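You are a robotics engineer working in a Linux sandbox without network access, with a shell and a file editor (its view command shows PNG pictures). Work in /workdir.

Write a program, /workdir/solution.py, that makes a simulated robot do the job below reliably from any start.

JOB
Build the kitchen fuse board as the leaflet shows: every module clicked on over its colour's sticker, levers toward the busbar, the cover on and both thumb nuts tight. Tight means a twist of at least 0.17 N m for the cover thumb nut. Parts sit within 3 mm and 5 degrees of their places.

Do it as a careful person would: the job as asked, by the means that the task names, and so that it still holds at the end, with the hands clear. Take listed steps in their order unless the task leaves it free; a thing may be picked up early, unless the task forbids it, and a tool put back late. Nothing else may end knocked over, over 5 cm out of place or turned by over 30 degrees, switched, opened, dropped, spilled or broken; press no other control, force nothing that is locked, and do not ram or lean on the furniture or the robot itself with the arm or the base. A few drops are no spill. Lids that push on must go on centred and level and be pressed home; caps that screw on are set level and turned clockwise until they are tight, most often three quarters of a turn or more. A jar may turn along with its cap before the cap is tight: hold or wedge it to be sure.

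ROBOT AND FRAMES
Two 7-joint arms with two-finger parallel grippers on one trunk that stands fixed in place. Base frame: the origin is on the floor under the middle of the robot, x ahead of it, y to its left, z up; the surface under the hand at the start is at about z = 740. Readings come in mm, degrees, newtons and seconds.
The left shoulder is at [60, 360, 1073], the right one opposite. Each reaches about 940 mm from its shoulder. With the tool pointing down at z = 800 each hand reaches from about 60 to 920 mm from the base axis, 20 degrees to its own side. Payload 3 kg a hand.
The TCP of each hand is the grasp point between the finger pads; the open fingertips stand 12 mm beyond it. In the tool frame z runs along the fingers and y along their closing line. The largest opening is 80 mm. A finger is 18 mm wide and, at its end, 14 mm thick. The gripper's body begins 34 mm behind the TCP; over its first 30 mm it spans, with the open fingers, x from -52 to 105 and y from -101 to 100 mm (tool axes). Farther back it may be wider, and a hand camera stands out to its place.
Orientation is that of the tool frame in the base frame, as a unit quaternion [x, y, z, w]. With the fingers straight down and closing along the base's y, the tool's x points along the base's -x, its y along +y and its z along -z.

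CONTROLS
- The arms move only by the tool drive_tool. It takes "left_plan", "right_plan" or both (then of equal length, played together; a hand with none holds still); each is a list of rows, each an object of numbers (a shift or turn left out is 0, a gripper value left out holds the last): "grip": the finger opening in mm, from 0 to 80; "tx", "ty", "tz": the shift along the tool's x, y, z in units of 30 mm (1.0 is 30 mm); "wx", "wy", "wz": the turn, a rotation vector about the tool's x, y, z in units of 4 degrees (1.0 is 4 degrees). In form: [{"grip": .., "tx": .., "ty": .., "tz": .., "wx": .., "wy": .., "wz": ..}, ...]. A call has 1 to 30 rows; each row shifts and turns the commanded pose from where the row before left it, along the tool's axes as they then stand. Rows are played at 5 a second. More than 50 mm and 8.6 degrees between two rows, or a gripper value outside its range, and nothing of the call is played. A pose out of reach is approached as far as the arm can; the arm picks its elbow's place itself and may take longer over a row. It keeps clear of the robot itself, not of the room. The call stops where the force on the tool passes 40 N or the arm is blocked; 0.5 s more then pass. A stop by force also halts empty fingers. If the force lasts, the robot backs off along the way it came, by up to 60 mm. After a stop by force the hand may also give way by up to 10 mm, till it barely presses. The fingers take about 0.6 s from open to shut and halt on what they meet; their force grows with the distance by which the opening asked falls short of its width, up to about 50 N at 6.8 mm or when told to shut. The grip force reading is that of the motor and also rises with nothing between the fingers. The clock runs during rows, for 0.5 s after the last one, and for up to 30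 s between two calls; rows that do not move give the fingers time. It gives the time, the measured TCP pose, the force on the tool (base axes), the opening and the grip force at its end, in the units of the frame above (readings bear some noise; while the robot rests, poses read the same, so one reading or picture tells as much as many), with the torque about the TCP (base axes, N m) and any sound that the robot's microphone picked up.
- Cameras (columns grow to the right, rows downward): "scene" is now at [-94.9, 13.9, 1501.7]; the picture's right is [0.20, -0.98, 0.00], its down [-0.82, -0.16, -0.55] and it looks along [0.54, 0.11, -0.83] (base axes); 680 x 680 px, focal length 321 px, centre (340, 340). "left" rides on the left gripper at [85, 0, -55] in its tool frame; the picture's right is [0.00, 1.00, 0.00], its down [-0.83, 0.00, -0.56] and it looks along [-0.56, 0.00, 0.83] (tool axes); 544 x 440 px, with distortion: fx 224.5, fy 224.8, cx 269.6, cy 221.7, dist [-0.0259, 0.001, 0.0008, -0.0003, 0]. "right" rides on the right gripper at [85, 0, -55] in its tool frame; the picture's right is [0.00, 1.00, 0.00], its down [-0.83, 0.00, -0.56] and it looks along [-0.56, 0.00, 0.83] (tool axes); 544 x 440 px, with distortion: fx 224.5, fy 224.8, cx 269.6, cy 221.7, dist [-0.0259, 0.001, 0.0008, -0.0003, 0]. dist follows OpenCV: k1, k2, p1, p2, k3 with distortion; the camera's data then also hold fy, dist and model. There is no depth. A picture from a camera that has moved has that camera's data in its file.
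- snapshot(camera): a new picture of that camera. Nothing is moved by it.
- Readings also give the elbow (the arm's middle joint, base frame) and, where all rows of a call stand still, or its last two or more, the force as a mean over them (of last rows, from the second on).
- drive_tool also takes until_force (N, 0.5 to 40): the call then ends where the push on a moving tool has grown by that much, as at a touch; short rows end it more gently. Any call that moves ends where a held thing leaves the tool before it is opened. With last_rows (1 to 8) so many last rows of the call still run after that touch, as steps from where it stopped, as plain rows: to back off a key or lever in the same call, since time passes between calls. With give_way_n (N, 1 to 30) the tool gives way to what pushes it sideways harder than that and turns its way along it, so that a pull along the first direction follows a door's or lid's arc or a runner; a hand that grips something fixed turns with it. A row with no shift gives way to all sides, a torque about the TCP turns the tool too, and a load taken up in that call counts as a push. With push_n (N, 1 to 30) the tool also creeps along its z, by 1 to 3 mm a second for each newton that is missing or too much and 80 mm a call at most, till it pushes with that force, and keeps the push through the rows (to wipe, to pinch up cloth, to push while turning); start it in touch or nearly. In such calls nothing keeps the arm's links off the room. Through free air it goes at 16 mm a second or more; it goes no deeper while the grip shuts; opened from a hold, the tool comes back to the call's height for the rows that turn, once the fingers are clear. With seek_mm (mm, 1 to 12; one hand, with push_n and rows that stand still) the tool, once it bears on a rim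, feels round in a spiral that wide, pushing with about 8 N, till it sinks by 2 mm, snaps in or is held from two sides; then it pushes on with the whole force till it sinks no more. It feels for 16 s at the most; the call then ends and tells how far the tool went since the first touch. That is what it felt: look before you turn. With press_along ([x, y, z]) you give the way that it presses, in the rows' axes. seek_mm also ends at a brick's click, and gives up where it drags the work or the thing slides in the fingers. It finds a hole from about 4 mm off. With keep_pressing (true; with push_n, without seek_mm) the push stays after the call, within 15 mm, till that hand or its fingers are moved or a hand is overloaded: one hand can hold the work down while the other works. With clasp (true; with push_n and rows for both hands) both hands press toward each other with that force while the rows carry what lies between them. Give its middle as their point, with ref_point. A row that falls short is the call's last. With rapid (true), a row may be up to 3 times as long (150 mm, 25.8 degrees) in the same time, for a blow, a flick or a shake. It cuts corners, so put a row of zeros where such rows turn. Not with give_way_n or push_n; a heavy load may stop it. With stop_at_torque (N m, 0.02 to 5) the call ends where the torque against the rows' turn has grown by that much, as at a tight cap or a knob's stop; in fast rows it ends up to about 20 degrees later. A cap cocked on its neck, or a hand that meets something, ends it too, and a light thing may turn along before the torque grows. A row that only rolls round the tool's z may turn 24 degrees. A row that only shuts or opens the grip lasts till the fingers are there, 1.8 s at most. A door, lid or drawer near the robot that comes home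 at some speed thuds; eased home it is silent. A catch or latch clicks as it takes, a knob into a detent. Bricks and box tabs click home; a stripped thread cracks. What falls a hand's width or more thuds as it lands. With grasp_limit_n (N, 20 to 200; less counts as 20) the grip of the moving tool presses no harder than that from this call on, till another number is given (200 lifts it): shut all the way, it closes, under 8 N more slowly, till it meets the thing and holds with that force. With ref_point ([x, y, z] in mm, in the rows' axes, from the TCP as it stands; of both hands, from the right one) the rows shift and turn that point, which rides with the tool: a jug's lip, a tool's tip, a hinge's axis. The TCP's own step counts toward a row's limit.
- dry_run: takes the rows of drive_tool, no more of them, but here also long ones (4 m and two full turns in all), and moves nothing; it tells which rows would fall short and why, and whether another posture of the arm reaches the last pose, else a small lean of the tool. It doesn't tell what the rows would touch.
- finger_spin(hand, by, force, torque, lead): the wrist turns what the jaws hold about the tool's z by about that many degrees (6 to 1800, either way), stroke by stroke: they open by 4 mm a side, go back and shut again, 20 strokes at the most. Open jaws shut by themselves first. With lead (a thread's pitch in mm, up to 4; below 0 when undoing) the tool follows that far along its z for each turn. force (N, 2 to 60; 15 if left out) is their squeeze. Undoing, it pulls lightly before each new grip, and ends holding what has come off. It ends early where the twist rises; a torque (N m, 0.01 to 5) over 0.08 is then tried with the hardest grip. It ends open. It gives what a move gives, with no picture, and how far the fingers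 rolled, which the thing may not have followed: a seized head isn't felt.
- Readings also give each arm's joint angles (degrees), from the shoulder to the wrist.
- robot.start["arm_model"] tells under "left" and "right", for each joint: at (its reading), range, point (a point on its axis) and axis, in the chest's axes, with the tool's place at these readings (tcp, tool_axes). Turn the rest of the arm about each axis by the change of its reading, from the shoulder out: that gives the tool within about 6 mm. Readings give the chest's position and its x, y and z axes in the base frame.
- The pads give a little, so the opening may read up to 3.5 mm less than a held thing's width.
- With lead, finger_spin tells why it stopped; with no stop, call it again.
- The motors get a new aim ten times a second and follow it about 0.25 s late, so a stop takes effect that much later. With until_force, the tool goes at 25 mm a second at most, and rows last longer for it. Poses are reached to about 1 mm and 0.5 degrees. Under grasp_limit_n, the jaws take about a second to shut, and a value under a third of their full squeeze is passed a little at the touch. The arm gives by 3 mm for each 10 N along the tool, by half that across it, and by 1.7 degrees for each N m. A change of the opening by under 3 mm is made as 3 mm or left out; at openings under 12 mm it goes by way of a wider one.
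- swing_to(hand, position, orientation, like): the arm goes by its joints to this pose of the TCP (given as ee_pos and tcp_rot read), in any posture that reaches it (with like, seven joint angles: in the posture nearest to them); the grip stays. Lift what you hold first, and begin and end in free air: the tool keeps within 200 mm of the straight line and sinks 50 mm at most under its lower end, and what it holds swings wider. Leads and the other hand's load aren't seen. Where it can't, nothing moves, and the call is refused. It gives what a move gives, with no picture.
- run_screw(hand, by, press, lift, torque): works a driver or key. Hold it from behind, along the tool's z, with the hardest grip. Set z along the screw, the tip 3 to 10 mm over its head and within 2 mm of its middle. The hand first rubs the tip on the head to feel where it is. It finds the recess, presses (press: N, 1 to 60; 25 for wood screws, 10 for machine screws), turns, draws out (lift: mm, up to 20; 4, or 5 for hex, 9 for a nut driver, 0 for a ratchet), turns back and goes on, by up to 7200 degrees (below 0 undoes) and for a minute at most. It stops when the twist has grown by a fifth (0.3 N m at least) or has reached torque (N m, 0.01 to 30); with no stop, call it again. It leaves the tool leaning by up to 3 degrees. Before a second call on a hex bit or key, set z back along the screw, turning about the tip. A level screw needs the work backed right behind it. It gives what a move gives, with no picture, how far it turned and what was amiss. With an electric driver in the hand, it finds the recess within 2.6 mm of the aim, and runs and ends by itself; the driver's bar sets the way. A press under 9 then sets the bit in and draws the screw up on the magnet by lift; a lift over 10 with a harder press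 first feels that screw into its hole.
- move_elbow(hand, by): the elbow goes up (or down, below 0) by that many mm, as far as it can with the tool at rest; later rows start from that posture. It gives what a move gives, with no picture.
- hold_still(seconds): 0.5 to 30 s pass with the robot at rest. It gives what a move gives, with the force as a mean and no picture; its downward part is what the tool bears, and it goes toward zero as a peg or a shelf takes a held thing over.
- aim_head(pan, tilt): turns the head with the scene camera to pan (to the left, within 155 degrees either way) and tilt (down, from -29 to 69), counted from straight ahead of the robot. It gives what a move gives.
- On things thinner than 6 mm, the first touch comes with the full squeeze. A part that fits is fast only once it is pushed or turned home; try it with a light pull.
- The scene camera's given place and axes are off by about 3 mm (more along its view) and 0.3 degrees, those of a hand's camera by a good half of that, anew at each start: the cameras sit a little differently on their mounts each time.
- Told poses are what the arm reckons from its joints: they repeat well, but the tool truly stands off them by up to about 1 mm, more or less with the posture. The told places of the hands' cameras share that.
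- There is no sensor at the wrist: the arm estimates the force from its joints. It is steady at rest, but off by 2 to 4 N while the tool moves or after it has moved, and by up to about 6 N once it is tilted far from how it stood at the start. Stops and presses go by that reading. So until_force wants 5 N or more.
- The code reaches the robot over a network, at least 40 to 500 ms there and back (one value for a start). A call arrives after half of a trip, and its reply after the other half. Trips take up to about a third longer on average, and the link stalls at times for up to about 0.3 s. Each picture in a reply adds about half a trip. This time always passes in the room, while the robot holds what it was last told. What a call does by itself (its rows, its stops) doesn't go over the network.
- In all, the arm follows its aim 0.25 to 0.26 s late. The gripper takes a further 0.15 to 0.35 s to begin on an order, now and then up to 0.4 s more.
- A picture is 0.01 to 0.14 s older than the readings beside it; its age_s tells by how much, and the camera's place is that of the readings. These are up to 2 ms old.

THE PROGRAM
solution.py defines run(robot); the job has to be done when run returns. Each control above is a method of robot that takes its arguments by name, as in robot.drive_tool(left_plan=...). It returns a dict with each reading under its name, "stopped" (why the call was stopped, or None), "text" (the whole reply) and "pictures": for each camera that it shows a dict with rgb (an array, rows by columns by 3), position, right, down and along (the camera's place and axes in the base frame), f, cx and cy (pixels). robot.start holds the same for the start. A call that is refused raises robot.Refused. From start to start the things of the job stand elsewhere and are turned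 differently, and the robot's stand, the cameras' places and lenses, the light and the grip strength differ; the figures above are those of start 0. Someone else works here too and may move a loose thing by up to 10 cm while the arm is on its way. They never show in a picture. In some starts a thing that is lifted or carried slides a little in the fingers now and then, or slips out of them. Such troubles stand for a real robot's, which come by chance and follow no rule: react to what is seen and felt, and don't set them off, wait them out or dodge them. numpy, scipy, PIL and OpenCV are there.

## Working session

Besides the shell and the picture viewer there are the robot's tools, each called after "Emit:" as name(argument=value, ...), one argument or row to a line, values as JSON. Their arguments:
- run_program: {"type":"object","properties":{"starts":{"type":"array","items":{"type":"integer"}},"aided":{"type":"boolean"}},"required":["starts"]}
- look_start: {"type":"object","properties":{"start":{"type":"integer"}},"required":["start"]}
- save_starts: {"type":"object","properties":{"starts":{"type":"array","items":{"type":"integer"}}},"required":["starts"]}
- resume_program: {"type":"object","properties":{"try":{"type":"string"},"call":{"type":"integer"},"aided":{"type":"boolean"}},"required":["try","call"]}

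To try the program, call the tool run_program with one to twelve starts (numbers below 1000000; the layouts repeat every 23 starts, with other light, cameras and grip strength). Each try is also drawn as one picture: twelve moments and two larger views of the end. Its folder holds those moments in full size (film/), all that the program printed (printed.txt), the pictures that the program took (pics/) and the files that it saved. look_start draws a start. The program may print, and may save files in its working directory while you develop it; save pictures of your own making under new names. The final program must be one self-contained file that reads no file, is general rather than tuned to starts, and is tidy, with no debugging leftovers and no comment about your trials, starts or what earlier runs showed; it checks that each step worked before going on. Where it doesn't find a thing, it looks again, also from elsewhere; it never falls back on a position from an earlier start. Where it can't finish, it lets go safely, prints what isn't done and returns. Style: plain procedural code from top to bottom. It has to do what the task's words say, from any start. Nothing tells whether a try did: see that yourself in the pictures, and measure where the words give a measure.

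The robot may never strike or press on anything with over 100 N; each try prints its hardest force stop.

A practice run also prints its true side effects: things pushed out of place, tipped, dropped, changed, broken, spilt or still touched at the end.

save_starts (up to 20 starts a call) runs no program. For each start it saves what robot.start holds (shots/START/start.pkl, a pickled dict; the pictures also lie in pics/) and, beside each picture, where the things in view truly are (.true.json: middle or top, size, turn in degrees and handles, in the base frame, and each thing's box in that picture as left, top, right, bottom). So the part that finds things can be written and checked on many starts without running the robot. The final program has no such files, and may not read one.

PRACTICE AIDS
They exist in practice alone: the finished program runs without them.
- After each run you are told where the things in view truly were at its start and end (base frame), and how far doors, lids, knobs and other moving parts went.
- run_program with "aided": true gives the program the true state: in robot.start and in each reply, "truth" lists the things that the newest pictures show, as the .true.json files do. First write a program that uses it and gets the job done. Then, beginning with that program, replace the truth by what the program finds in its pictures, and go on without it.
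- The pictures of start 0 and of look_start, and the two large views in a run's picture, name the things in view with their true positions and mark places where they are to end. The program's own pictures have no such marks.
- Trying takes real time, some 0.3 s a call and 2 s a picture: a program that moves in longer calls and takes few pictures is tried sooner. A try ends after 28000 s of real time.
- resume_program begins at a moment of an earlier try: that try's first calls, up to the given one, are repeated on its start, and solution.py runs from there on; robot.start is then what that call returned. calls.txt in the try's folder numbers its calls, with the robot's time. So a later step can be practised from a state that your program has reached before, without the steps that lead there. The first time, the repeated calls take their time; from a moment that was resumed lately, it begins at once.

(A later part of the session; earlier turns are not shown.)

```bash
cd /workdir && cat exp/dev.py tools/edit.py tools/lg.sh tools/fv.py tools/why2.py tools/tplan.py tools/env.py; ls runs; du -sh runs; df -h /workdir | tail -1
```

```text
import json, pickle, time, os
np.set_printoptions(precision=1, suppress=True, linewidth=250)
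JOB['calls'] = 0
LOG = open('log.txt', 'w') if os.environ.get('OFFLINE') is None else None
RESUME = None
def note(*a):
    s = '[%d %.0fs] ' % (JOB['calls'], JOB.get('reply', {}).get('t', 0)) + ' '.join(str(x) for x in a)
    if LOG: LOG.write(s + '\n'); LOG.flush()
    else: print(s)
def extra():
    r = JOB['reply']
    return [l[:260] for l in r['text'].split('\n') if l and not l.startswith(('left_', 'right_', 'chest', 'head', 't:', 'left joints', 'right joints', 'stops so far'))]
def log_call(control, arguments):
    JOB['calls'] += 1
    ex = extra()
    if LOG:
        h = JOB['hand']; t = tool_now(h); C = JOB['case']['pose'] if JOB.get('case') else np.eye(4)
        with open('trace.txt', 'a') as f:
            f.write('%d %s %s %s %s F %s T %s op %s %s %s\n' % (JOB['calls'], control[:5], h[0], (np.linalg.inv(C) @ t)[:3, 3], np.round(yaw_pitch(t), 1), force_now(h) @ C[:3, :3],
                    (100 * np.array(JOB['reply'][h + '_wrist_torque']) @ C[:3, :3]).round(), opening(h), 'STOP' if JOB['reply']['stopped'] else '', [l for l in ex if l.startswith('heard')] or ''))
    ex = [l.split('; the commanded')[0] for l in ex if 'changed by as much as was asked' not in l]
    if ex: note('   !', control, {k: v for k, v in arguments.items() if k in ('until_force', 'push_n', 'seek_mm')} or '', ex)
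def shot(name, view, things, others=()):
    s = 2
    im = cv2.resize((255 * (view['image'][:400] / 255) ** .75).astype(np.uint8), None, fx=s, fy=s, interpolation=cv2.INTER_CUBIC)
    for k, t in enumerate(things):
        P = apply(t['pose'], MODELS[t['kind']]['edges'])
        for q in (project(view, P[showing_edges(view, t, others)])[0] + .5) * s - .5:
            cv2.circle(im, (int(q[0] * 16), int(q[1] * 16)), 10, ((255, 0, 0), (0, 255, 255))[k % 2], -1, cv2.LINE_AA, 4)
    cv2.imwrite('v%04d_%s.jpg' % (JOB['calls'], name), im[:, :, ::-1])
def log_fit(tag, view, start, fitted, around, colour):
    ax = view['tool'][:3, :3] if tag == 'load' else np.eye(3)
    note('  fit', tag, start['kind'], 'shift', (centre_of(fitted) - centre_of(start)) @ ax, 'turn', rotation_vector(fitted['pose'] @ np.linalg.inv(start['pose'])) @ ax,
         'sharp %.2f n %d' % (fitted['sharpness'], fitted['samples']), np.round(colour, 2).tolist() or '')
    cv2.imwrite('i%04d.png' % JOB['calls'], view['image'][:, :, ::-1])
    with open('fits.pkl', 'ab') as f:
        pickle.dump({'call': JOB['calls'], 'tag': tag, 'kind': start['kind'], 'start': start['pose'], 'pose': fitted['pose'], 'left': len(JOB['to do']),
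                     'view': {k: view[k] for k in ('focal', 'centre', 'hand', 'gap', 'tool', 'camera')}, 'around': [{'kind': t['kind'], 'pose': t['pose']} for t in around]}, f)
def log_survey():
    JOB.pop('debug', None)
    note('survey:', '; '.join('%s %s %s %.2f' % (t['kind'], centre_of(t)[:2].round().astype(int), 'up' if turn_of(t) in UPRIGHT else turn_of(t), t['merit']) for t in JOB['things']))
    missing = [k for k, _ in JOB['to do']]
    for t in JOB['things']:
        if t['kind'] in missing: missing.remove(t['kind'])
    print('survey at call', JOB['calls'], 'missing', missing)
def log_choice(kind, choice):
    if not choice: note('=== ', kind, 'NO PLAN'); print(kind, 'NO PLAN'); return
    th, o = choice; a = yaw_pitch(th['pose'] @ o['grasp']); b = yaw_pitch(o['goal'] @ o['grasp'])
    note('=== ', kind, centre_of(th), '%s site %d %s y%d p%d > y%d p%d slack %d worth %.0f' % (o['hand'], o['site'], o['grasp'][:3, 3].round(1), *np.round(a), *np.round(b), o['gap'] - o['width'], o['worth']), 'SEAT' if 'seat' in o else 'to %s' % o['goal'][:2, 3])
def checkpoint():
    state = {k: v for k, v in JOB.items() if k not in ('robot', 'reply')}
    pickle.dump(state, open('state%04d.pkl' % JOB['calls'], 'wb'))
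    note('checkpoint', JOB['to do'][0][0] if JOB['to do'] else '', 'cpu %.0f' % time.process_time())
def resumed(robot):
    if RESUME is None: return False
    import base64, zlib
    JOB.update(pickle.loads(zlib.decompress(base64.b64decode(RESUME))), robot=robot, reply=robot.start)
    for kind, blocks in kind_blocks().items(): build_model(kind, blocks)
    done = steps()[:len(steps()) - len(JOB['to do'])]
    for kind, seats in done: add_to_case(kind, seats[0])
    JOB['to do'] = steps()[len(done):]
    return True
def rep(tag, goal=None):
    h = JOB['hand']; r = JOB['reply']; t = tool_now(h); C = JOB['case']['pose'][:3, :3]
    note('##', tag, 'off', (t[:3, 3] - goal[:3, 3]) @ C, 'turn', rotation_vector(t @ np.linalg.inv(goal)) @ C, 'F', np.array(r[h + '_contact_force']) @ C, 'op', r[h + '_opening'])
SHOTS = []
def log_look(p, hand):
    JOB['calls'] += 1
    if not JOB['tints']:
        SHOTS.append(dict(p, hand=hand, tcp=JOB['reply'][hand + '_ee_pos'], gap=opening(hand)))
        if len(SHOTS) == 2 * len(SURVEY):
            pickle.dump(SHOTS, open('survey.pkl', 'wb')); SHOTS.clear()
def sub(f,a,b):
    s=open(f).read(); assert s.count(a)==1,(f,a,s.count(a)); open(f,'w').write(s.replace(a,b))
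def func(f,name,new):
    """replace a top-level function (new='' deletes it)"""
    import re
    s=open(f).read(); m=re.search(r'^def %s\(.*?(?=^\S|\Z)'%name,s,re.S|re.M); assert m,(f,name)
    tail=s[m.end():]; open(f,'w').write(s[:m.start()]+(new.strip('\n')+('\n\n\n' if tail else '\n') if new else '')+tail)
#!/bin/bash
# lg.sh RUN FROM TO [pattern to drop]: compact log between two calls
awk -v a=$2 -v b=$3 '{n=substr($1,2)+0; if(n>=a&&n<=b)print}' /workdir/runs/$1/log.txt | grep -v -E "${4:-travel|checkpoint|push \[}" | sed -E 's/ +/ /g; s/\[ /[/g; s/ \]/]/g; s/-0\.([] ])/0\1/g; s/([0-9])\.([] ])/\1\2/g; s/ [0-9]+s\]/]/; s/stopped in row [0-9]+ \((left|right) hand\): //; s/the force on the tool passed its limit/LIMIT/; s/\(the readings are from after the stop\)//; s/drive_tool //' | cut -c1-${W:-190}
# fv.py RUN cols scale call... : pictures of those calls with the fitted edges
exec(open('/workdir/tools/env.py').read())
R=records('/workdir/runs/'+sys.argv[1]); ims=[]; s=float(sys.argv[3])
for c in sys.argv[4:]:
    raw=c.endswith('r'); c=int(c.rstrip('r'))
    rs=[r for r in R if r['call']==c]
    build_model('case',kind_blocks()['case'])
    for k,seats in steps()[:len(steps())-rs[0]['left']]: add_to_case(k,seats[0])
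    im=draw(rs[0]['view'],[] if raw else rs,scale=s); cv2.putText(im,str(c),(4,14),0,.5,(255,255,0),1); ims.append(im)
save('/workdir/view/f.png',tile(ims,int(sys.argv[2])))
# why2.py STATEFILE [kind]
exec(open('/workdir/tools/env.py').read())
JOB.update(pickle.load(open(sys.argv[1],'rb')))
done = steps()[:len(steps()) - len(JOB['to do'])]
for kind, seats in done: add_to_case(kind, seats[0])
kind,seats=JOB['to do'][0]
if len(sys.argv)>2: kind=sys.argv[2]; seats=dict(steps())[kind]
for th in [t for t in JOB['things'] if t['kind']==kind]:
    pts=obstacles(others_than(th)); print(kind,centre_of(th),turn_of(th),[(t['kind'],centre_of(t)[:2].round()) for t in nearby(centre_of(th),others_than(th),90)])
    for g in own_grasps(kind,turn_of(th)):
        h=best_of(g,lambda h:takeable(th,h,pts)); t=th['pose']@g[0]['grasp']
        s='site %d n%d y%d p%d'%(g[0]['site'],len(g),*np.round(yaw_pitch(t)))
        st=min(stretch(x,th['pose']@h_['grasp']) for x in SIDE for h_ in g)
        if not h: print(' ',s,'stretch %.0f'%st,'' if st>STRETCH else ('no room: body',clearance(t,body_boxes(),pts),'strangers',clearance(t,body_boxes(),JOB['strangers']),'fingers',clearance(t,finger_boxes(g[0]['width']+6),pts))); continue
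        t=th['pose']@h['grasp']; print(' ',s,'stretch %.0f'%st,'gap',h['gap'],'reach',[(round(reach(x,t[None],pts)[0]),round(inverse(x,t[None])[1][0]),round(arm_clearance(x,inverse(x,t[None])[0][0],pts))) for x in SIDE], 'seat',[seat_room(kind,s_,h,pts) for s_ in seats] if turn_of(th) in UPRIGHT else '')
    save('view/a.png',cv2.resize(map_picture([centre_of(th)[:2]]),None,fx=2,fy=2,interpolation=0))
t0=time.time(); c=next_move(kind,seats); log_choice(kind,c); print(time.time()-t0)
exec(open('/workdir/tools/env.py').read())
for f in sys.argv[2:]:
    scene_of(f); T0=time.time(); s=f.split('start')[1]; total=0; low=[]
    build_model('case',kind_blocks()['case'])
    for kind,seats in steps():
        out=[]; t0=time.time()
        for k in range(8):
            c=next_move(kind,seats)
            if not c: out.append('NO PLAN'); th=next((t for t in JOB['things'] if t['kind']==kind),None); break
            th,o=c; total+=1
            JOB['hand']=o['hand']; a=yaw_pitch(th['pose']@o['grasp']); b=yaw_pitch(o['goal']@o['grasp'])
            out.append(('' if th['kind']==kind else 'CLEAR '+th['kind']+' ')+'%s s%d %s y%d p%d>y%d p%d g%d w%.0f'%(o['hand'][0],o['site'],o['grasp'][:3,3].round(0).astype(int),*np.round(a),*np.round(b),o['gap']-o['width'],o['worth'])+('' if 'seat' in o else ' @%d,%d'%tuple(o['goal'][:2,3])))
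            th['pose']=o['goal']
            if 'seat' in o: break
        if th: JOB['things']=others_than(th)
        add_to_case(kind,seats[0])
        if sys.argv[1]=='v' or len(out)>3 or 'NO PLAN' in out: print(s,' %-13s %.1fs'%(kind,time.time()-t0),' | '.join(out))
        elif 'CLEAR' in ''.join(out): low.append(kind)
    print(s,'total',round(time.time()-T0),'moves',total,'clearing for',low)
import glob,pickle,json,time,sys
import os; os.environ['OFFLINE']='1'
exec(''.join(open(f).read() for f in sorted(glob.glob('/workdir/src/*.py'))+['/workdir/exp/dev.py']))
np.set_printoptions(precision=2, suppress=True, linewidth=200)
for _k,_b in kind_blocks().items(): build_model(_k,_b)
M0=frame(CAMERA_AT,(0,CAMERA_LEAN,0))@frame(turn=(0,0,90)); JOB['mounts']={h:M0 for h in SIDE}
def tile(ims,cols):
    H=max(i.shape[0] for i in ims);W=max(i.shape[1] for i in ims)
    M=np.zeros(((len(ims)+cols-1)//cols*H,cols*W,3),np.uint8)
    for k,i in enumerate(ims): M[k//cols*H:k//cols*H+i.shape[0],k%cols*W:k%cols*W+i.shape[1]]=i
    return M
def save(f,im): cv2.imwrite(f,np.ascontiguousarray(im[:,:,::-1]))
def draw(view,things,others=(),size=None,scale=2,gamma=.7,pad=10):
    U=[]
    for t in things:
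        P=apply(t['pose'],MODELS[t['kind']]['edges']); U.append(project(view,P[in_sight(view,P,[*things,*others])])[0])
    uv=np.concatenate(U) if U else np.zeros((0,2))
    if size and len(uv): lo=uv.min(0)-pad; hi=uv.max(0)+pad; s=size/(hi-lo).max()
    else: lo=np.zeros(2); hi=np.array([544,390.]); s=size/544 if size else scale
    im=cv2.warpAffine((255*(view['image']/255)**gamma).astype(np.uint8),np.array([[s,0,-s*lo[0]],[0,s,-s*lo[1]]]),tuple(((hi-lo)*s).astype(int)),flags=cv2.INTER_CUBIC)
    for k,u in enumerate(U):
        for q in (u-lo)*s: cv2.circle(im,(int(q[0]*16),int(q[1]*16)),10,((255,0,0),(0,255,255),(255,0,255))[k%3],-1,cv2.LINE_AA,4)
    return im
def survey_views(folder):
    P=pickle.load(open(folder+'/survey.pkl','rb'))
    JOB['mounts']={h:M0 for h in SIDE}
    mk=lambda p:make_view(p,p['hand'],p['tcp'],p['gap'])
    C={h:np.array([calibrate(mk(p)) for p in P if p['hand']==h]) for h in SIDE}
    JOB['mounts']={h:frame(np.median(C[h],0))@M0 for h in SIDE}
    return [mk(p) for p in P],C
def truth(s):
    T={}
    for c in ['scene','left','right']:
        for t in json.load(open(f'/workdir/shots/{s%23}/pics/000_{c}.true.json'))['things']: T[(t['name'],tuple(t['centre']))]=t
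    return list(T.values())
KIND={'fuse board case':'case','fuse board cover':'cover','cable entry grommet':'grommet','yellow busbar':'busbar','red isolator':'red module','yellow safety trip':'yellow module','black hob breaker':'dark module','purple oven breaker':'purple module','blue worktop breaker':'blue module','orange washer breaker':'orange module','pink fridge breaker':'pink module','green lighting breaker':'green module','blanking module':'white module','rail end stop':'end stop'}
def true_things(s,V):
    out=[]
    for t in truth(s):
        k=KIND.get(t['name'])
        if not k: continue
        m=MODELS[k]['middle']; c=[]
        for tilt in ((90,-90) if t['tilt']>45 else (0,)):
          for dy in ((0,90,180,270) if tilt else (0,)):
            th=dict(kind=k,pose=flat(*t['centre'][:2],740.3+(m[2] if not tilt else t['size'][0]/2),t['yaw']+dy)@frame(turn=(0,tilt,0))@frame(-m))
            c.append(fit(th,V,np.array([3,3,.5,.1,.1,3.])))
        out.append(max(c,key=lambda r:r['sharpness']))
    return out
JOB['table']=740.0; JOB['tints']={}
PAL=np.array([[60,110,50],[255,255,255],[128,128,128],[0,130,130],[255,0,0],[255,220,0],[255,128,0],[255,130,200],[140,0,200],[0,90,255],[0,255,0]])
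def paint(m): return (PAL[m.argmax(-1)]*(m.max(-1,keepdims=True)/255)).astype(np.uint8)
WANT=[('case',1),('cover',1),('busbar',1),('earth bar',1),('neutral bar',1)]+[(c+' module',1) for c in ('red','yellow','purple','blue','orange','pink','green','dark','white')]+[('end stop',2),('nut',2),('grommet',3)]
def against(s,t):
    c=[(np.linalg.norm(centre_of(t)[:2]-u['centre'][:2]),u) for u in truth(s) if KIND.get(u['name'])==t['kind']]
    if not c: return 'n/a'
    d,u=min(c,key=lambda a:a[0]); yaw=np.degrees(np.arctan2(t['pose'][1,0],t['pose'][0,0]))
    return 'err %.1f'%d+(' yaw %.1f'%wrap(yaw-u['yaw']) if u['tilt']<45 else ' lying' if abs(t['pose'][2,2])<.5 else ' NOT LYING')
_d=pickle.load(open('/workdir/shots/0/start.pkl','rb')); JOB['arms']=_d['arm_model']; JOB['chest']=frame(_d['chest position']); JOB['hand']='left'
def scene_of(f):
    s=int(f.split('start')[1]); c=f'/workdir/view/scene{s}.pkl'
    import os
    if not os.path.exists(c):
        V,C=survey_views(f)
        for h in SIDE: balance(h,V)
        vol=colour_volume(V,*AREA); out=table_outline(vol)
        found=search(vol,V,[k for k,n in WANT for _ in range(n)],[],out)
        for i,t in enumerate(found): t['number']=i
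        pickle.dump({'things':found,'over table':out,'strangers':strangers(V,found,out)},open(c,'wb'))
    JOB.update(pickle.load(open(c,'rb'))); JOB['case']=[t for t in JOB['things'] if t['kind']=='case'][0]
def map_picture(extra=()):
    im=np.zeros((*JOB['over table'].shape,3),np.uint8); im[JOB['over table']>0]=(0,60,0)
    for P,col in ((JOB['strangers'],(1,.3,.3)),(np.concatenate([top_points(t) for t in JOB['things']]),(1,1,3))):
        P=P[np.argsort(P[:,2])]; c=np.round((P[:,:2]-AREA[0])/CELL).astype(int); ok=((c>=0)&(c<np.array(im.shape[1::-1])-1)).all(1)
        for dx in (0,1):
            for dy in (0,1): im[c[ok,1]+dy*(col[2]<1),c[ok,0]+dx*(col[2]<1)]=np.clip((50+(P[ok,2:]-740)*.7)*col,0,255)
    for x,y in extra: cv2.circle(im,(int((x-AREA[0][0])/CELL),int((y-AREA[0][1])/CELL)),3,(255,255,0),-1)
    return im[::-1].copy()
def records(folder):
    """logged fits of a run, each with its picture"""
    import re
    R=[]
    with open(folder+'/fits.pkl','rb') as f:
        while True:
            try: R.append(pickle.load(f))
            except EOFError: break
    if os.path.exists(folder+'/i%04d.png'%R[0]['call']):
        for r in R: r['view']['image']=np.ascontiguousarray(cv2.imread(folder+'/i%04d.png'%r['call'])[:,:,::-1])
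        return R
    pics=[]
    for p in sorted(glob.glob(folder+'/pics/*.json')):
        j=json.load(open(p))
        if 'scene' not in p: pics.append((p,j))
    for r in R:
        p,j=min(pics,key=lambda a:np.linalg.norm(np.array(a[1]['position'])-r['view']['camera'][:3,3])+100*np.linalg.norm(np.array(a[1]['along'])-r['view']['camera'][:3,2]))
        j=dict(j,rgb=cv2.imread(p[:-5]+'.png')[:,:,::-1]); r['view']['image']=make_view(j,'left',[0,0,0],0)['image']; r['pic']=p
    return R
def closeups(folder,kind):
    D=pickle.load(open(folder+'/close.pkl','rb')); out=[]
    for s in D['shots']:
        if s['thing']['kind']==kind:
            s['view']['image']=cv2.imdecode(s['view']['image'],1); s['others']=[t for t in D['things'] if t['number']!=s['thing']['number']]; s['run']=folder; out.append(s)
    return out
003_start0
004_start0
005_start0
006_start0
007_start0
008_start0
009_start0
010_start23
010_start30
010_start33
010_start37
011_start23
012_start23
013_start30
013_start46
014_start24
014_start25
014_start26
014_start27
014_start28
014_start29
014_start31
014_start32
014_start34
014_start35
015_start0
016_start36
016_start38
017_start39
017_start40
017_start41
017_start42
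017_start43
017_start44
017_start45
017_start59
018_start40
019_start40
020_start40
021_start40
022_start40
023_start40
024_start40
025_start40
1.7G	runs
/dev/vda        252G  3.2G   78G   4% /
```

View /workdir/start0/pics/000_scene.png

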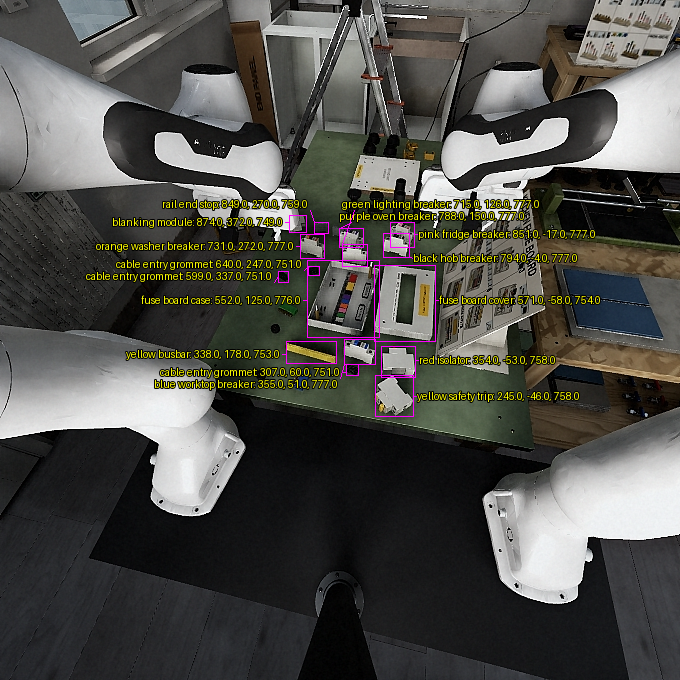

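```bash
cd /workdir && for r in 016_start36 016_start38 017_start39 017_start40 017_start41 017_start42 017_start43 017_start44 017_start45 017_start59; do echo "== $r"; cat runs/$r/printed.txt | cut -c1-200 | head -12; grep -B1 "swing refused" runs/$r/log.txt | cut -c1-230; done
```

```text
== 016_start36
survey at call 26 missing []
survey at call 457 missing []
survey at call 508 missing []
survey at call 557 missing []
survey at call 606 missing []
left to do ['earth bar', 'red module', 'yellow module', 'dark module', 'purple module', 'blue module', 'orange module', 'pink module', 'green module', 'white module', 'end stop', 'end stop', 'cover', 
[193 237s] travel right [249.3 252.4 855.2] [62. -0.] lifts 0 0 
[193 237s] swing refused it found no way there; nothing moved
== 016_start38
survey at call 26 missing []
lost orange module at call 753
survey at call 782 missing []
left to do ['end stop', 'cover', 'nut', 'nut']
[393 529s] travel left [375.2 310.  789.2] [180. -35.] lifts 0 30 
[393 529s] swing refused it found no way there; nothing moved
--
[848 1118s] travel left [539.7 165.8 895.6] [86. 30.] lifts 0 90 
[848 1118s] swing refused it found no way there; nothing moved
== 017_start39
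survey at call 26 missing []
survey at call 308 missing []
left to do ['end stop', 'end stop', 'cover', 'nut', 'nut']
[227 389s] travel right [269.2 169.3 854.7] [84. -0.] lifts 0 0 
[227 389s] swing refused it found no way there; nothing moved
--
[311 530s] travel left [ 244.5 -293.6  845. ] [-18.   0.] lifts 0 60 
[311 530s] swing refused it found no way there; nothing moved
--
[350 587s] travel left [360.3 288.3 790.9] [-60.  55.] lifts 0 60 
[350 587s] swing refused it found no way there; nothing moved
== 017_start40
survey at call 26 missing []
left to do []
[346 472s] travel left [430.5 320.  788.9] [-150.  -35.] lifts 0 30 
[346 472s] swing refused it found no way there; nothing moved
== 017_start41
survey at call 26 missing ['yellow module']
yellow module NO PLAN
survey at call 507 missing []
lost green module at call 805
survey at call 834 missing []
green module NO PLAN
survey at call 863 missing []
green module NO PLAN
survey at call 892 missing []
green module NO PLAN
survey at call 921 missing []
green module NO PLAN
== 017_start42
survey at call 26 missing []
survey at call 447 missing []
white module NO PLAN
survey at call 790 missing []
white module NO PLAN
survey at call 819 missing []
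white module NO PLAN
survey at call 848 missing []
white module NO PLAN
survey at call 877 missing []
white module NO PLAN
survey at call 906 missing []
[346 475s] travel right [ 617.3 -133.5  852.9] [-90.  37.] lifts 0 0 
[346 475s] swing refused it found no way there; nothing moved
--
[417 560s] travel left [ 237.4 -182.2  864.6] [178.  50.] lifts 0 30 
[417 560s] swing refused it found no way there; nothing moved
== 017_start43
survey at call 26 missing []
grommet NO PLAN
survey at call 159 missing []
survey at call 250 missing []
survey at call 485 missing []
left to do ['nut']
== 017_start44
survey at call 26 missing []
left to do ['earth bar', 'red module', 'yellow module', 'dark module', 'purple module', 'blue module', 'orange module', 'pink module', 'green module', 'white module', 'end stop', 'end stop', 'cover', 
[349 473s] travel right [665.2 -73.1 853. ] [-90.  37.] lifts 0 0 
[349 473s] swing refused it found no way there; nothing moved
== 017_start45
survey at call 26 missing []
survey at call 118 missing []
left to do []
[543 725s] travel right [ 277.7 -164.1  835. ] [-120.  -40.] lifts 0 60 
[543 725s] swing refused it found no way there; nothing moved
== 017_start59
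survey at call 26 missing []
survey at call 170 missing []
survey at call 389 missing []
purple module NO PLAN
survey at call 656 missing []
purple module NO PLAN
survey at call 685 missing []
purple module NO PLAN
survey at call 714 missing []
purple module NO PLAN
survey at call 743 missing []
purple module NO PLAN
[221 390s] travel right [248.4 254.5 856.1] [62. -0.] lifts 0 0 
[221 390s] swing refused it found no way there; nothing moved
--
[407 702s] travel right [ 257.5 -147.   788.9] [-120.  -35.] lifts 0 90 
[407 702s] swing refused it found no way there; nothing moved
```

```bash
cd /workdir && W=170 tools/lg.sh 017_start45 0 330 | head -150
```

```text
[26] survey: cover [584 -165] up 0.43; case [520 34] up 0.33; yellow module [252 112] (0, -90, 0) 0.37; red module [274 -210] (0, -90, 0) 0.34; busbar [359 243] up 0.32; 
[26] === grommet [363.7 -177.3 751] left site 0 [0 0 21.5] y-96 p0 > y5 p0 slack 14 worth 20 SEAT
[32] fit seen grommet shift [0.3 -1.2 -0.5] turn [0 0 0.4] sharp 0.47 n 135 [0.4, 0.4, 0.4]
[34] fit seen grommet shift [-0.3 -1 -0.4] turn [0 0 -1] sharp 0.41 n 132 [0.36, 0.36, 0.33]
[43] gripped 11.2 of 12.0 off [-0.4 1.2 -0.2]
[47] fit load grommet shift [0.4 0 0] turn [-0.1 0 0] sharp 0.59 n 72 [0.59, 0.59, 0.59, 0.58]
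[47] fit case case shift [-0.4 -0.3 0.5] turn [-0.1 0.1 0.1] sharp 0.63 n 1014 
[53] fit load grommet shift [-0.1 0 0] turn [0.1 0 0] sharp 0.53 n 71 [0.53, 0.53, 0.53, 0.52]
[53] fit case case shift [0.4 0.2 0.7] turn [0 0.1 0] sharp 0.55 n 808 
[60] ## lowered off [-1.1 0 8.2] turn [0.2 0.1 0.1] F [-5.2 1 1.4] op 11.2
[77] ## poked from 0.4 off [0.3 -0.8 0.4] turn [0.1 0 0] F [-0.5 -0.6 -0.5] op 0.0
[80] fit case case shift [-0.3 -0.3 0.8] turn [0 0.1 0] sharp 0.58 n 986 
[80] fit after grommet shift [0.6 0.5 -1.2] turn [0.1 -0.4 -0.2] sharp 0.63 n 133 
[80] seated [-0.4 0.7 -1.2] [0.4 0.1 -0.2]
[80] === grommet [334 120.2 750.9] right site 0 [0 0 21.5] y-39 p15 > y-175 p15 slack 14 worth 19 SEAT
[86] fit seen grommet shift [0 -0.1 -0.1] turn [0 0 0.5] sharp 0.39 n 119 [0.36, 0.36, 0.21]
[88] fit seen grommet shift [-0.4 -0.5 0] turn [0 0 0.7] sharp 0.02 n 136 [0.0, 0.0, 0.0]
[118] survey: cover [585 -166] up 0.44; case [520 32] up 0.35; yellow module [252 112] (0, -90, 0) 0.38; red module [274 -210] (0, -90, 0) 0.34; busbar [359 243] up 0.32;
[118] === grommet [406.1 158.1 751.1] right site 0 [0 0 24.5] y147 p0 > y5 p0 slack 14 worth 20 SEAT
[124] fit seen grommet shift [-0.4 -0.3 -0.2] turn [0 0 -0.4] sharp 0.40 n 131 [0.36, 0.36, 0.27]
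[126] fit seen grommet shift [-0.4 0.7 -0.7] turn [0 0 -0.1] sharp 0.36 n 134 [0.3, 0.3, 0.3]
[133] gripped 10.9 of 12.0 off [-0.2 0 0.3]
[137] fit load grommet shift [-0.3 0 0.2] turn [0 0 0] sharp 0.42 n 67 [0.42, 0.4, 0.42, 0.31]
[137] fit case case shift [-0.8 0.3 -0.3] turn [-0.1 -0.1 0] sharp 0.55 n 1070 
[144] fit load grommet shift [0.1 -0.1 -1] turn [0 0 0] sharp 0.39 n 67 [0.39, 0.41, 0.41, 0.36]
[144] fit case case shift [-0.1 -0.1 -0.2] turn [0 0 0] sharp 0.50 n 807 
[151] ## lowered off [-0.5 0.3 8.8] turn [-0.2 0 -0.1] F [-3 -3.3 1.7] op 10.9
[167] ## poked from 0.3 off [0.2 -0.6 0.2] turn [0.2 0 0.1] F [-0.8 -0.4 1.7] op 0.0
[170] fit case case shift [0.1 0.1 0.1] turn [-0.1 0 0] sharp 0.51 n 1041 
[170] fit after grommet shift [1.1 0.3 -2.3] turn [-1.3 0.2 -0.6] sharp 0.61 n 134 
[170] seated [0.1 1 -2.3] [-0.3 -1.3 -0.6]
[170] === grommet [369 -236.6 751.4] left site 0 [0 0 24.5] y154 p27 > y5 p27 slack 9 worth 18 SEAT
[176] fit seen grommet shift [-1.3 -0.6 0] turn [0 0 -1.3] sharp 0.40 n 133 [0.34, 0.39, 0.28]
[178] fit seen grommet shift [0 0 -0.1] turn [0 0 -0.6] sharp 0.37 n 127 [0.34, 0.34, 0.2]
[186] gripped 11.2 of 12.0 off [0 -0.1 -0.2]
[190] fit load grommet shift [-0.6 0 0.4] turn [-0.1 0 0] sharp 0.62 n 64 [0.62, 0.62, 0.61, 0.59]
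[190] fit case case shift [0.2 -0.7 1.4] turn [-0.2 0 -0.1] sharp 0.63 n 894 
[196] fit load grommet shift [0.2 -0.2 -0.2] turn [-0.1 0 0] sharp 0.43 n 67 [0.43, 0.44, 0.42, 0.46]
[196] fit case case shift [0.3 0.4 0.9] turn [-0.2 -0.1 0] sharp 0.64 n 582 
[203] ## lowered off [-0.3 0.2 8.5] turn [-0.1 -0.1 -0.1] F [-3.4 -0.5 -0.9] op 11.2
[221] ## poked from -0.3 off [-1 2 -0.2] turn [0 0 0.1] F [-1 0.3 0.6] op 0.0
[224] fit case case shift [-0.2 -0.1 1] turn [-0.2 0 0] sharp 0.59 n 803 
[224] fit after grommet shift [-0.4 -0.1 -0.2] turn [0.9 -0.7 -0.1] sharp 0.56 n 119 
[224] seated [-0.1 -0.3 -0.2] [0.8 0.9 -0.1]
[224] === busbar [359.3 243.1 753.3] right site 0 [-1 4.3 25.5] y148 p0 > y5 p0 slack 13 worth 20 SEAT
[230] fit seen busbar shift [-0.4 -0.1 0.7] turn [0 0 0] sharp 0.61 n 275 [0.48, 0.48, 0.38]
[232] fit seen busbar shift [0.2 0.3 0.9] turn [0 0 0.1] sharp 0.57 n 325 [0.43, 0.43, 0.34]
[239] gripped 14.8 of 15.9 off [0.2 -0.3 -0.5]
[243] fit load busbar shift [0 -0.2 0.6] turn [0 0 -0.1] sharp 0.57 n 298 [0.57, 0.57, 0.56, 0.51]
[243] fit case case shift [0 0.4 0.4] turn [0 0 0] sharp 0.39 n 1131 
[250] fit load busbar shift [-0.3 0.1 0.3] turn [-0.3 -0.1 0] sharp 0.57 n 236 [0.57, 0.58, 0.53, 0.53]
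[250] fit case case shift [-0.2 0.5 0] turn [-0.1 0 0] sharp 0.40 n 793 
[255] ## lowered off [0.1 0.1 1.8] turn [0.5 -0.2 -0.1] F [0.1 -0.4 -0.9] op 14.8
[265] ! ['LIMIT at 40 N ']
[265] ## pressed off [-0.3 -0.1 -0.5] turn [-0.6 0.8 0.1] F [-1.4 -0.1 0.1] op 14.8
[268] fit case case shift [-0.1 -0.3 -0.4] turn [-0.1 0 0.1] sharp 0.38 n 1048 
[268] fit after busbar shift [0.6 0.4 0.9] turn [0.2 -0.1 0] sharp 0.63 n 322 
[268] seated [-0.7 -0.4 0.9] [-0.1 0.2 0]
[268] === neutral bar [345.6 31.5 746.9] left site 0 [-8.5 0 11] y-169 p0 > y-60 p0 slack 14 worth 24 to [538.2 298.3]
[274] fit seen neutral bar shift [-0.4 -0.6 -0.1] turn [0 0 -0.4] sharp 0.55 n 268 [0.42, 0.43, 0.43]
[276] fit seen neutral bar shift [0.2 0 0] turn [0 0.1 -0.1] sharp 0.58 n 275 [0.25, 0.25, 0.11]
[282] gripped 53.0 of 54.0 off [0.2 0.2 0.1]
[286] fit load neutral bar shift [-0.2 0 -0.1] turn [-0.1 -0.1 0] sharp 0.38 n 257 [0.38, 0.33, 0.32, 0.38]
[289] set down at 0.1 over table 3.2350713724423485 49.015210658178034
[291] === neutral bar [530.1 311.7 746.9] left site 0 [-10.5 0 21] y-60 p-35 > y-30 p55 slack 14 worth 20 to [342.5 255]
[295] fit seen neutral bar shift [0.2 0.2 0] turn [0 0 0.3] sharp 0.46 n 288 [0.22, 0.22, 0.2]
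[297] fit seen neutral bar shift [0.3 -0.3 0.3] turn [-0.1 -0.1 -0.1] sharp 0.36 n 284 [0.24, 0.23, 0.25]
[305] gripped 53.0 of 54.0 off [0.3 0.3 0.4]
[309] fit load neutral bar shift [-0.7 0.1 0] turn [0 0.1 0] sharp 0.52 n 239 [0.52, 0.53, 0.52, 0.52]
[313] set down at -0.9 over table 6.359656757554376 3.57476802873191
[315] === neutral bar [342.2 254.6 756.4] right site 0 [0 0 23.5] y150 p0 > y95 p0 slack 14 worth 19 SEAT
[322] fit seen neutral bar shift [-0.5 0.6 -0.8] turn [0 0 -0.7] sharp 0.35 n 288 [0.17, 0.17, 0.16]
[324] fit seen neutral bar shift [-0.8 0.5 -0.8] turn [0 0 0] sharp 0.36 n 287 [0.18, 0.18, 0.08]
```

```bash
cd /workdir && W=250 tools/lg.sh 016_start38 735 790 'checkpoint|push \[' | cut -c1-220; sed -n '738,756p' runs/016_start38/trace.txt | cut -c1-150 | head -0; grep -E '^(74[5-9]|75[0-3]) ' runs/016_start38/trace.txt; echo; W=250 tools/lg.sh 017_start41 785 836 'checkpoint|push \['| cut -c1-220;  grep -E '^(79[7-9]|80[0-5]) ' runs/017_start41/trace.txt; ls runs/017_start41 | grep -v '^i0\|^state'
```

```text
[735] fit seen orange module shift [-0.2 0.9 0.5] turn [0 0 0.3] sharp 0.66 n 284 [0.59, 0.59, 0.59]
[737] fit seen orange module shift [0.1 -0.3 0.4] turn [0 0 0.1] sharp 0.67 n 293 [0.61, 0.61, 0.6]
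[749] gripped 44.5 of 45.0 off [0.1 0.1 0.4]
[749] travel left [538.2 144.7 895.1] [-94 0] lifts 30 60 
[750] travel left [538.2 144.7 895.1] [-94 0] lifts 0 60 
[751] ! swing_to ['stopped (left hand): the held thing left the tool']
[753] travel left [330 300 1050] [0 20] lifts 0 0 
[755] travel right [330 -100 1050] [0 20] lifts 0 0 
[782] survey: cover [568 -149] up 0.46; case [533 102] up 0.18; pink module [833 -38] up 0.31; orange module [701 96] up 0.27; green module [726 -29] up 0.25; white module [751 -154] (0, 90, 0) 0.47; end stop [875 89] up
[782] === orange module [701.4 96 776.5] left site 0 [4 0 64.5] y-3 p0 > y-95 p0 slack 14 worth 19 SEAT
[782] travel right [380 -460 1330] [0 0] lifts 0 0 
[785] travel left [697.5 96.2 894.2] [-3 0] lifts 0 0 
[788] fit seen orange module shift [-0.3 0.4 0.3] turn [0 0.1 0.3] sharp 0.66 n 284 [0.59, 0.59, 0.58]
[790] fit seen orange module shift [0.1 -0.1 -0.2] turn [0 0.1 0.1] sharp 0.66 n 293 [0.58, 0.58, 0.58]

[785] ! ['heard: snap']
[786] ## pressed off [0.2 0 -0.5] turn [0.2 0.6 -0.3] F [1.9 0.5 -2.8] op 44.5
[789] fit case case shift [-0.3 0 -0.4] turn [0.1 0 0] sharp 0.55 n 1743 
[789] fit after pink module shift [0.2 0 0] turn [-0.1 -0.1 0] sharp 0.64 n 204 
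[789] seated [-0.3 0.1 0] [0.1 0.1 0]
[789] === green module [736 -45.1 777.5] right site 0 [4 0 64.5] y-180 p0 > y-180 p0 slack 14 worth 19 SEAT
[790] travel right [732 -45.1 895.1] [-180 0] lifts 0 0 
[793] fit seen green module shift [0.6 0.3 -0.4] turn [0 0 -0.2] sharp 0.65 n 281 [0.58, 0.58, 0.58]
[795] fit seen green module shift [-0.1 -0.2 -0.4] turn [0.1 0 -0.1] sharp 0.60 n 292 [0.45, 0.45, 0.45]
[802] gripped 44.7 of 45.0 off [-0.3 -0.1 0]
[802] travel right [498.9 32.1 895.5] [-180 0] lifts 90 30 
[803] ! ['the held thing left the tool']
[803] travel right [498.9 32.1 895.5] [-180 0] lifts 0 30 
[805] travel right [330 -100 1050] [0 20] lifts 0 0 
[807] travel left [330 300 1050] [0 20] lifts 0 0 
[834] survey: cover [566 -165] up 0.54; case [578 30] up 0.27; green module [727 -48] (0, -90, 0) 0.17; white module [865 -118] (0, 90, 0) 0.58; end stop [846 141] up 0.28; end stop [873 78] up 0.27; nut [423 251] up 0.2
[834] === green module NO PLAN
[834] travel right [330 -100 1050] [0 20] lifts 0 0 
[836] travel left [330 300 1050] [0 20] lifts 0 0 
797 drive r [-154.1   78.8   85.9] [-180.     0.2] F [ 0.8 -2.2 -2.8] T [23. 11. -3.] op 59.5  
798 drive r [-154.2   78.6   71.9] [-180.    0.] F [ 0.6 -2.8 -1.9] T [25. -8. -1.] op 59.5  
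799 drive r [-153.7   78.5   67.8] [-180.     0.1] F [ 0.8 -1.7 -2.2] T [ 4. -4.  7.] op 59.5  
800 drive r [-153.8   78.3   64.1] [180.   -0.3] F [ 1.1 -1.6 -2.8] T [3. 7. 6.] op 59.5  
801 drive r [-153.6   78.2   64. ] [180.    0.1] F [ 0.9 -1.6 -4.3] T [6. 6. 7.] op 59.5  
802 drive r [-153.6   78.2   64.1] [180.    0.1] F [ 0.7 -1.7 -4.3] T [6. 9. 8.] op 44.7  
803 drive r [-153.8   79.   153.6] [-180.    0.] F [-1.1  0.4 -2.1] T [ -8. -21.  -2.] op 15.5 STOP 
804 swing r [ 79.7  -0.1 186. ] [-179.7    0.2] F [ 1.   0.6 -4.4] T [-12.  14. -10.] op 0.0  
805 drive r [ 79.3   0.3 155.5] [-179.5    0. ] F [ 0.7 -1.9 -1.6] T [22. 18.  6.] op 0.0  
calls.txt
film
film.png
fits.pkl
log.txt
pics
printed.txt
solution.py
survey.pkl
trace.txtsed: can't read runs/016_start38/trace.txt: No such file or directory
grep: runs/016_start38/trace.txt: No such file or directory
```

```bash
cd /workdir && export OMP_NUM_THREADS=1; ls runs/017_start59/state* | tail -2; python tools/why2.py $(ls runs/017_start59/state* | tail -1) 2>&1 | cut -c1-170 | head -50
```

```text
runs/017_start59/state0589.pkl
runs/017_start59/state0627.pkl
purple module [905.24 -34.05 776.11] (0, 0, 0) [('pink module', array([850.,   9.]))]
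  site 0 n60 y166 p0 stretch 812 
  site 0 n52 y166 p15 stretch 773 
  site 0 n52 y166 p-15 stretch 857 
  site 0 n51 y166 p27 stretch 749 
  site 0 n51 y166 p-27 stretch 895 
  site 0 n50 y166 p37 stretch 734 
  site 0 n50 y166 p-37 stretch 928 
  site 0 n58 y166 p48 stretch 720 
  site 0 n50 y166 p-45 stretch 953 
  site 0 n57 y166 p58 stretch 716 
  site 0 n60 y-14 p0 stretch 812 
  site 0 n52 y-14 p15 stretch 857 
  site 0 n52 y-14 p-15 stretch 773 
  site 0 n51 y-14 p27 stretch 895 
  site 0 n51 y-14 p-27 stretch 749 
  site 0 n50 y-14 p37 stretch 928 
  site 0 n50 y-14 p-37 stretch 734 
  site 0 n58 y-14 p48 stretch 962 
  site 0 n50 y-14 p-45 stretch 726 
  site 0 n57 y-14 p58 stretch 991 
  site 1 n77 y76 p0 stretch 814 
  site 1 n77 y76 p15 stretch 838 
  site 1 n77 y76 p-15 stretch 787 
  site 1 n77 y76 p27 stretch 835 
  site 1 n77 y76 p-27 stretch 770 
  site 1 n77 y76 p37 stretch 835 
  site 1 n77 y76 p-37 stretch 759 
  site 1 n98 y76 p48 stretch 837 
  site 1 n77 y76 p-45 stretch 753 
  site 1 n98 y76 p58 stretch 842 
  site 1 n77 y-104 p0 stretch 814 
  site 1 n77 y-104 p15 stretch 787 
  site 1 n77 y-104 p-15 stretch 838 
  site 1 n77 y-104 p27 stretch 770 
  site 1 n77 y-104 p-27 stretch 835 
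  site 1 n77 y-104 p37 stretch 759 
  site 1 n77 y-104 p-37 stretch 835 
  site 1 n98 y-104 p48 stretch 749 
  site 1 n77 y-104 p-45 stretch 837 
  site 1 n98 y-104 p58 stretch 746 
[627 0s] ===  purple module NO PLAN
purple module NO PLAN
7.02744722366333
```

View /workdir/view/a.png

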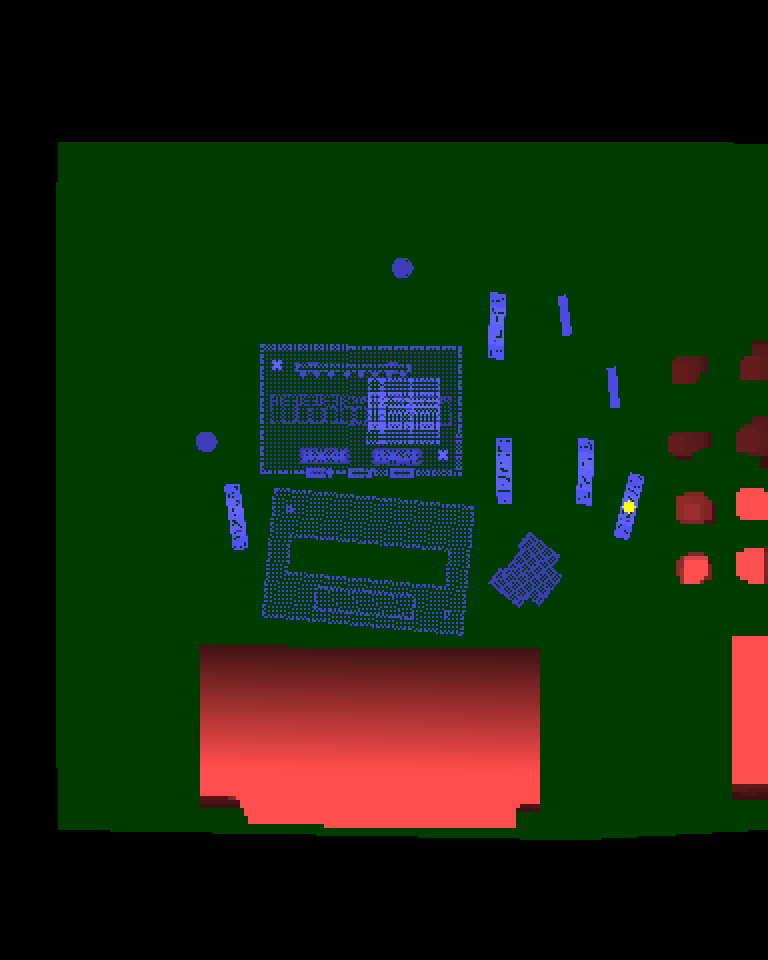

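```bash
cd /workdir && export OMP_NUM_THREADS=1; W=200 tools/lg.sh 017_start43 250 330 | cut -c1-170 | head -30; grep -h -E "poked from|seated" runs/01[67]_*/log.txt | grep -A1 poked | grep -v '^--' | paste - - | sed -E 's/ +/ /g; s/turn \[[^]]*\]//; s/op [0-9.]+//; s/[0-9]+s\]/]/g' | cut -c1-150
```

```text
[250] survey: cover [577 -201] up 0.55; case [571 21] up 0.38; red module [315 -144] (0, -90, 0) 0.40; yellow module [265 -268] (0, -90, 0) 0.40; pink module [835 -94] up
[250] === grommet [685.4 243.4 745.7] right site 1 [-14 0 19.5] y180 p55 > y120 p-35 slack 14 worth 10 to [232.5 137.5]
[256] fit seen grommet shift [-0.1 -0.3 0] turn [0 0 0.1] sharp 0.62 n 78 [0.56, 0.56, 0.56]
[258] fit seen grommet shift [-0.6 -0.4 -0.4] turn [0 0 -0.1] sharp 0.56 n 78 [0.54, 0.54, 0.53]
[265] gripped 29.1 of 30.0 off [0.1 0.4 -0.4]
[269] fit load grommet shift [-1.4 0 1.3] turn [0 0 0] sharp 0.72 n 51 [0.72, 0.73, 0.74, 0.71]
[272] set down at 0.2 over table 5.145192522067646 6.720030033302578
[274] === grommet [233 137.7 751.4] right site 0 [0 0 21.5] y30 p0 > y-175 p0 slack 14 worth 20 SEAT
[278] fit seen grommet shift [1.7 -3 0] turn [0 0 -0.5] sharp 0.60 n 138 [0.17, 0.47, 0.44]
[280] fit seen grommet shift [-0.3 0.2 0] turn [0 0 0.1] sharp 0.55 n 134 [0.43, 0.43, 0.41]
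[289] gripped 11.2 of 12.0 off [-0.8 0.2 -0.8]
[293] fit load grommet shift [-0.8 0 0.7] turn [0.1 0 0] sharp 0.52 n 67 [0.52, 0.52, 0.53, 0.48]
[293] fit case case shift [-0.2 0 0.1] turn [-0.1 0 0] sharp 0.59 n 974 
[299] fit load grommet shift [-0.8 0 -0.2] turn [0 0 0] sharp 0.59 n 68 [0.59, 0.52, 0.59, 0.45]
[299] fit case case shift [0.2 0.1 0.1] turn [0 0 0] sharp 0.51 n 816 
[306] ## lowered off [0.2 -0.3 8.2] turn [0.1 -0.3 -0.1] F [3.9 0.2 3.1] op 11.2
[320] ## poked from 3.3 off [-0.3 0.3 3.3] turn [-0.1 -0.1 0] F [-0.1 -0.8 1.8] op 0.0
[323] fit case case shift [0 0.1 0.3] turn [-0.1 -0.1 0] sharp 0.59 n 904 
[323] fit after grommet shift [-1.9 -0.1 -0.4] turn [0 0.7 0.2] sharp 0.60 n 133 
[323] seated [-0.1 -2.1 -0.4] [-0.7 0 0.2]
[323] === busbar [497.1 219.4 753.4] right site 0 [-1 4.3 25.5] y-36 p0 > y-175 p0 slack 13 worth 20 SEAT
[327] fit seen busbar shift [0.1 0.3 0.5] turn [-0.1 0 -0.1] sharp 0.72 n 317 [0.57, 0.57, 0.48]
[329] fit seen busbar shift [0.3 -0.1 0.9] turn [-0.2 0 -0.1] sharp 0.61 n 327 [0.48, 0.5, 0.31]
[78 ] ## poked from -0.2 off [ 0.3 -0.7 -0.2]  F [-2.6 -1.1 0.3] 	[81 ] seated [-0.1 0.1 -0.2] [1.3 0.3 0.4]
[134 ] ## poked from 0.1 off [-2.1 0.4 0.3]  F [-1. -0.7 0.4] 	[137 ] seated [ 0.6 0.8 -1.3] [ 0. -1.7 -0.2]
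[187 ] ## poked from 0.1 off [0.3 0.2 0.1]  F [-1.8 -0.9 3.3] 	[190 ] seated [-0.2 0.3 0.2] [ 0.4 -0.6 0.8]
[78 ] ## poked from 0.2 off [-0.2 0.8 0.4]  F [1.4 0.3 1.1] 	[81 ] seated [-0.1 -0.6 -1.3] [ 0.5 1.1 -0.4]
[134 ] ## poked from -0.1 off [-0.1 0.4 -0.1]  F [0.7 0.9 0.2] 	[137 ] seated [ 0. -0.7 -1.3] [ 0.4 1. -0.2]
[190 ] ## poked from 0.2 off [0.2 0.1 0.8]  F [ 1. -0.6 0.9] 	[193 ] seated [ 0.3 1.8 -2.1] [-0.3 -2.3 -0.7]
[74 ] ## poked from 0.6 off [ 0.2 -0.2 0.4]  F [1. 1. 3.7] 	[77 ] seated [-0.5 1.1 -1.1] [ 0.3 -0.5 -0.5]
[148 ] ## poked from 0.8 off [-0.2 0.3 0.6]  F [-0. 1.4 0.6] 	[151 ] seated [-0.6 -1.5 -0.7] [-0.5 0.4 -1. ]
[221 ] ## poked from 0.3 off [-0.5 0.6 0.3]  F [-0.7 -0. 1.2] 	[224 ] seated [-0.6 -0.3 0.6] [-0.3 -0.1 -0.5]
[74 ] ## poked from -0.2 off [-0.1 0.3 -0.1]  F [ 0.7 0.1 -0.8] 	[77 ] seated [-0.3 -0.7 -1.1] [ 0.3 -0.4 -1. ]
[123 ] ## poked from 0.3 off [-0.3 0.6 -0.1]  F [ 0.3 0.3 -1.2] 	[126 ] seated [ 0.6 1. -1.3] [ 0.4 -0. -1.2]
[175 ] ## poked from 0.2 off [-0.4 0.5 0.2]  F [-1.8 0.1 -1.3] 	[178 ] seated [-0.3 -1. -1.4] [ 0.4 -0.8 -0.3]
[73 ] ## poked from 0.3 off [-0.4 -0.2 0.2]  F [ 3.2 -0. 1.7] 	[76 ] seated [-0.2 -0.9 -0.9] [ 0.4 -0.2 -0.3]
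[124 ] ## poked from 0.1 off [ 0.3 -0.1 0.1]  F [2.7 1.1 2.6] 	[127 ] seated [-0.2 -1.2 -1.5] [-0.3 0.7 -0.6]
[172 ] ## poked from -0.3 off [-1.5 -1.4 -0.1]  F [ 2.8 0.7 -0.2] 	[175 ] seated [-0.3 1. -1.5] [ 1.4 -0.7 -0.6]
[72 ] ## poked from 0.3 off [-0. 0.4 0.3]  F [0.1 1.1 0.7] 	[75 ] seated [-0.2 -0.7 -1.5] [-0.1 0.4 -0.7]
[122 ] ## poked from -0.5 off [ 0.5 0.2 -0.5]  F [-2.5 -0.6 2. ] 	[125 ] seated [-0.2 -0.2 -1.1] [-0.6 0. -0.5]
[172 ] ## poked from 0.2 off [0.1 0.2 0.1]  F [-1.4 0.1 1.7] 	[175 ] seated [-0.1 -0.2 0.2] [-1.3 -0.3 0. ]
[78 ] ## poked from 0.3 off [-0.2 -0.2 0.3]  F [-0.7 0.6 1. ] 	[81 ] seated [ 0.1 0.2 -0.1] [1. 0.3 0.5]
[127 ] ## poked from 0.0 off [ 0.1 -1. 0.1]  F [-0.2 -1.6 2.5] 	[130 ] seated [-0. -0.2 0.7] [ 1.6 -1.4 0. ]
[320 ] ## poked from 3.3 off [-0.3 0.3 3.3]  F [-0.1 -0.8 1.8] 	[323 ] seated [-0.1 -2.1 -0.4] [-0.7 0. 0.2]
[77 ] ## poked from -0.0 off [ 0. 0.4 -0. ]  F [0.3 1.5 1.9] 	[80 ] seated [0.4 0.6 0.5] [ 0. -0.3 0.3]
[130 ] ## poked from 0.2 off [1.1 0.3 0.1]  F [0.7 0. 2.3] 	[133 ] seated [-0.4 -1.1 -0.9] [ 0.2 0.2 -0.8]
[183 ] ## poked from 0.2 off [0.5 0.2 0.3]  F [2.8 2.2 2.2] 	[186 ] seated [-0.3 0.3 -1.6] [-1. 0.5 0.2]
[77 ] ## poked from 0.4 off [ 0.3 -0.8 0.4]  F [-0.5 -0.6 -0.5] 	[80 ] seated [-0.4 0.7 -1.2] [ 0.4 0.1 -0.2]
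[167 ] ## poked from 0.3 off [ 0.2 -0.6 0.2]  F [-0.8 -0.4 1.7] 	[170 ] seated [ 0.1 1. -2.3] [-0.3 -1.3 -0.6]
[221 ] ## poked from -0.3 off [-1. 2. -0.2]  F [-1. 0.3 0.6] 	[224 ] seated [-0.1 -0.3 -0.2] [ 0.8 0.9 -0.1]
[75 ] ## poked from 0.0 off [0.1 0.6 0. ]  F [-1.7 3.3 1.1] 	[78 ] seated [-0.4 0.2 -0.3] [1.3 0.2 0.3]
[124 ] ## poked from -0.1 off [0.1 0.4 0. ]  F [1.3 0.6 0.4] 	[127 ] seated [-0.2 -0.5 0.9] [ 0.2 -0.2 -0.2]
[215 ] ## poked from 0.2 off [-4.3 -0.5 0.1]  F [ 1. -1.5 2.5] 	[218 ] seated [-0.1 0.1 1.2] [ 1. -0.6 -0.1]
```

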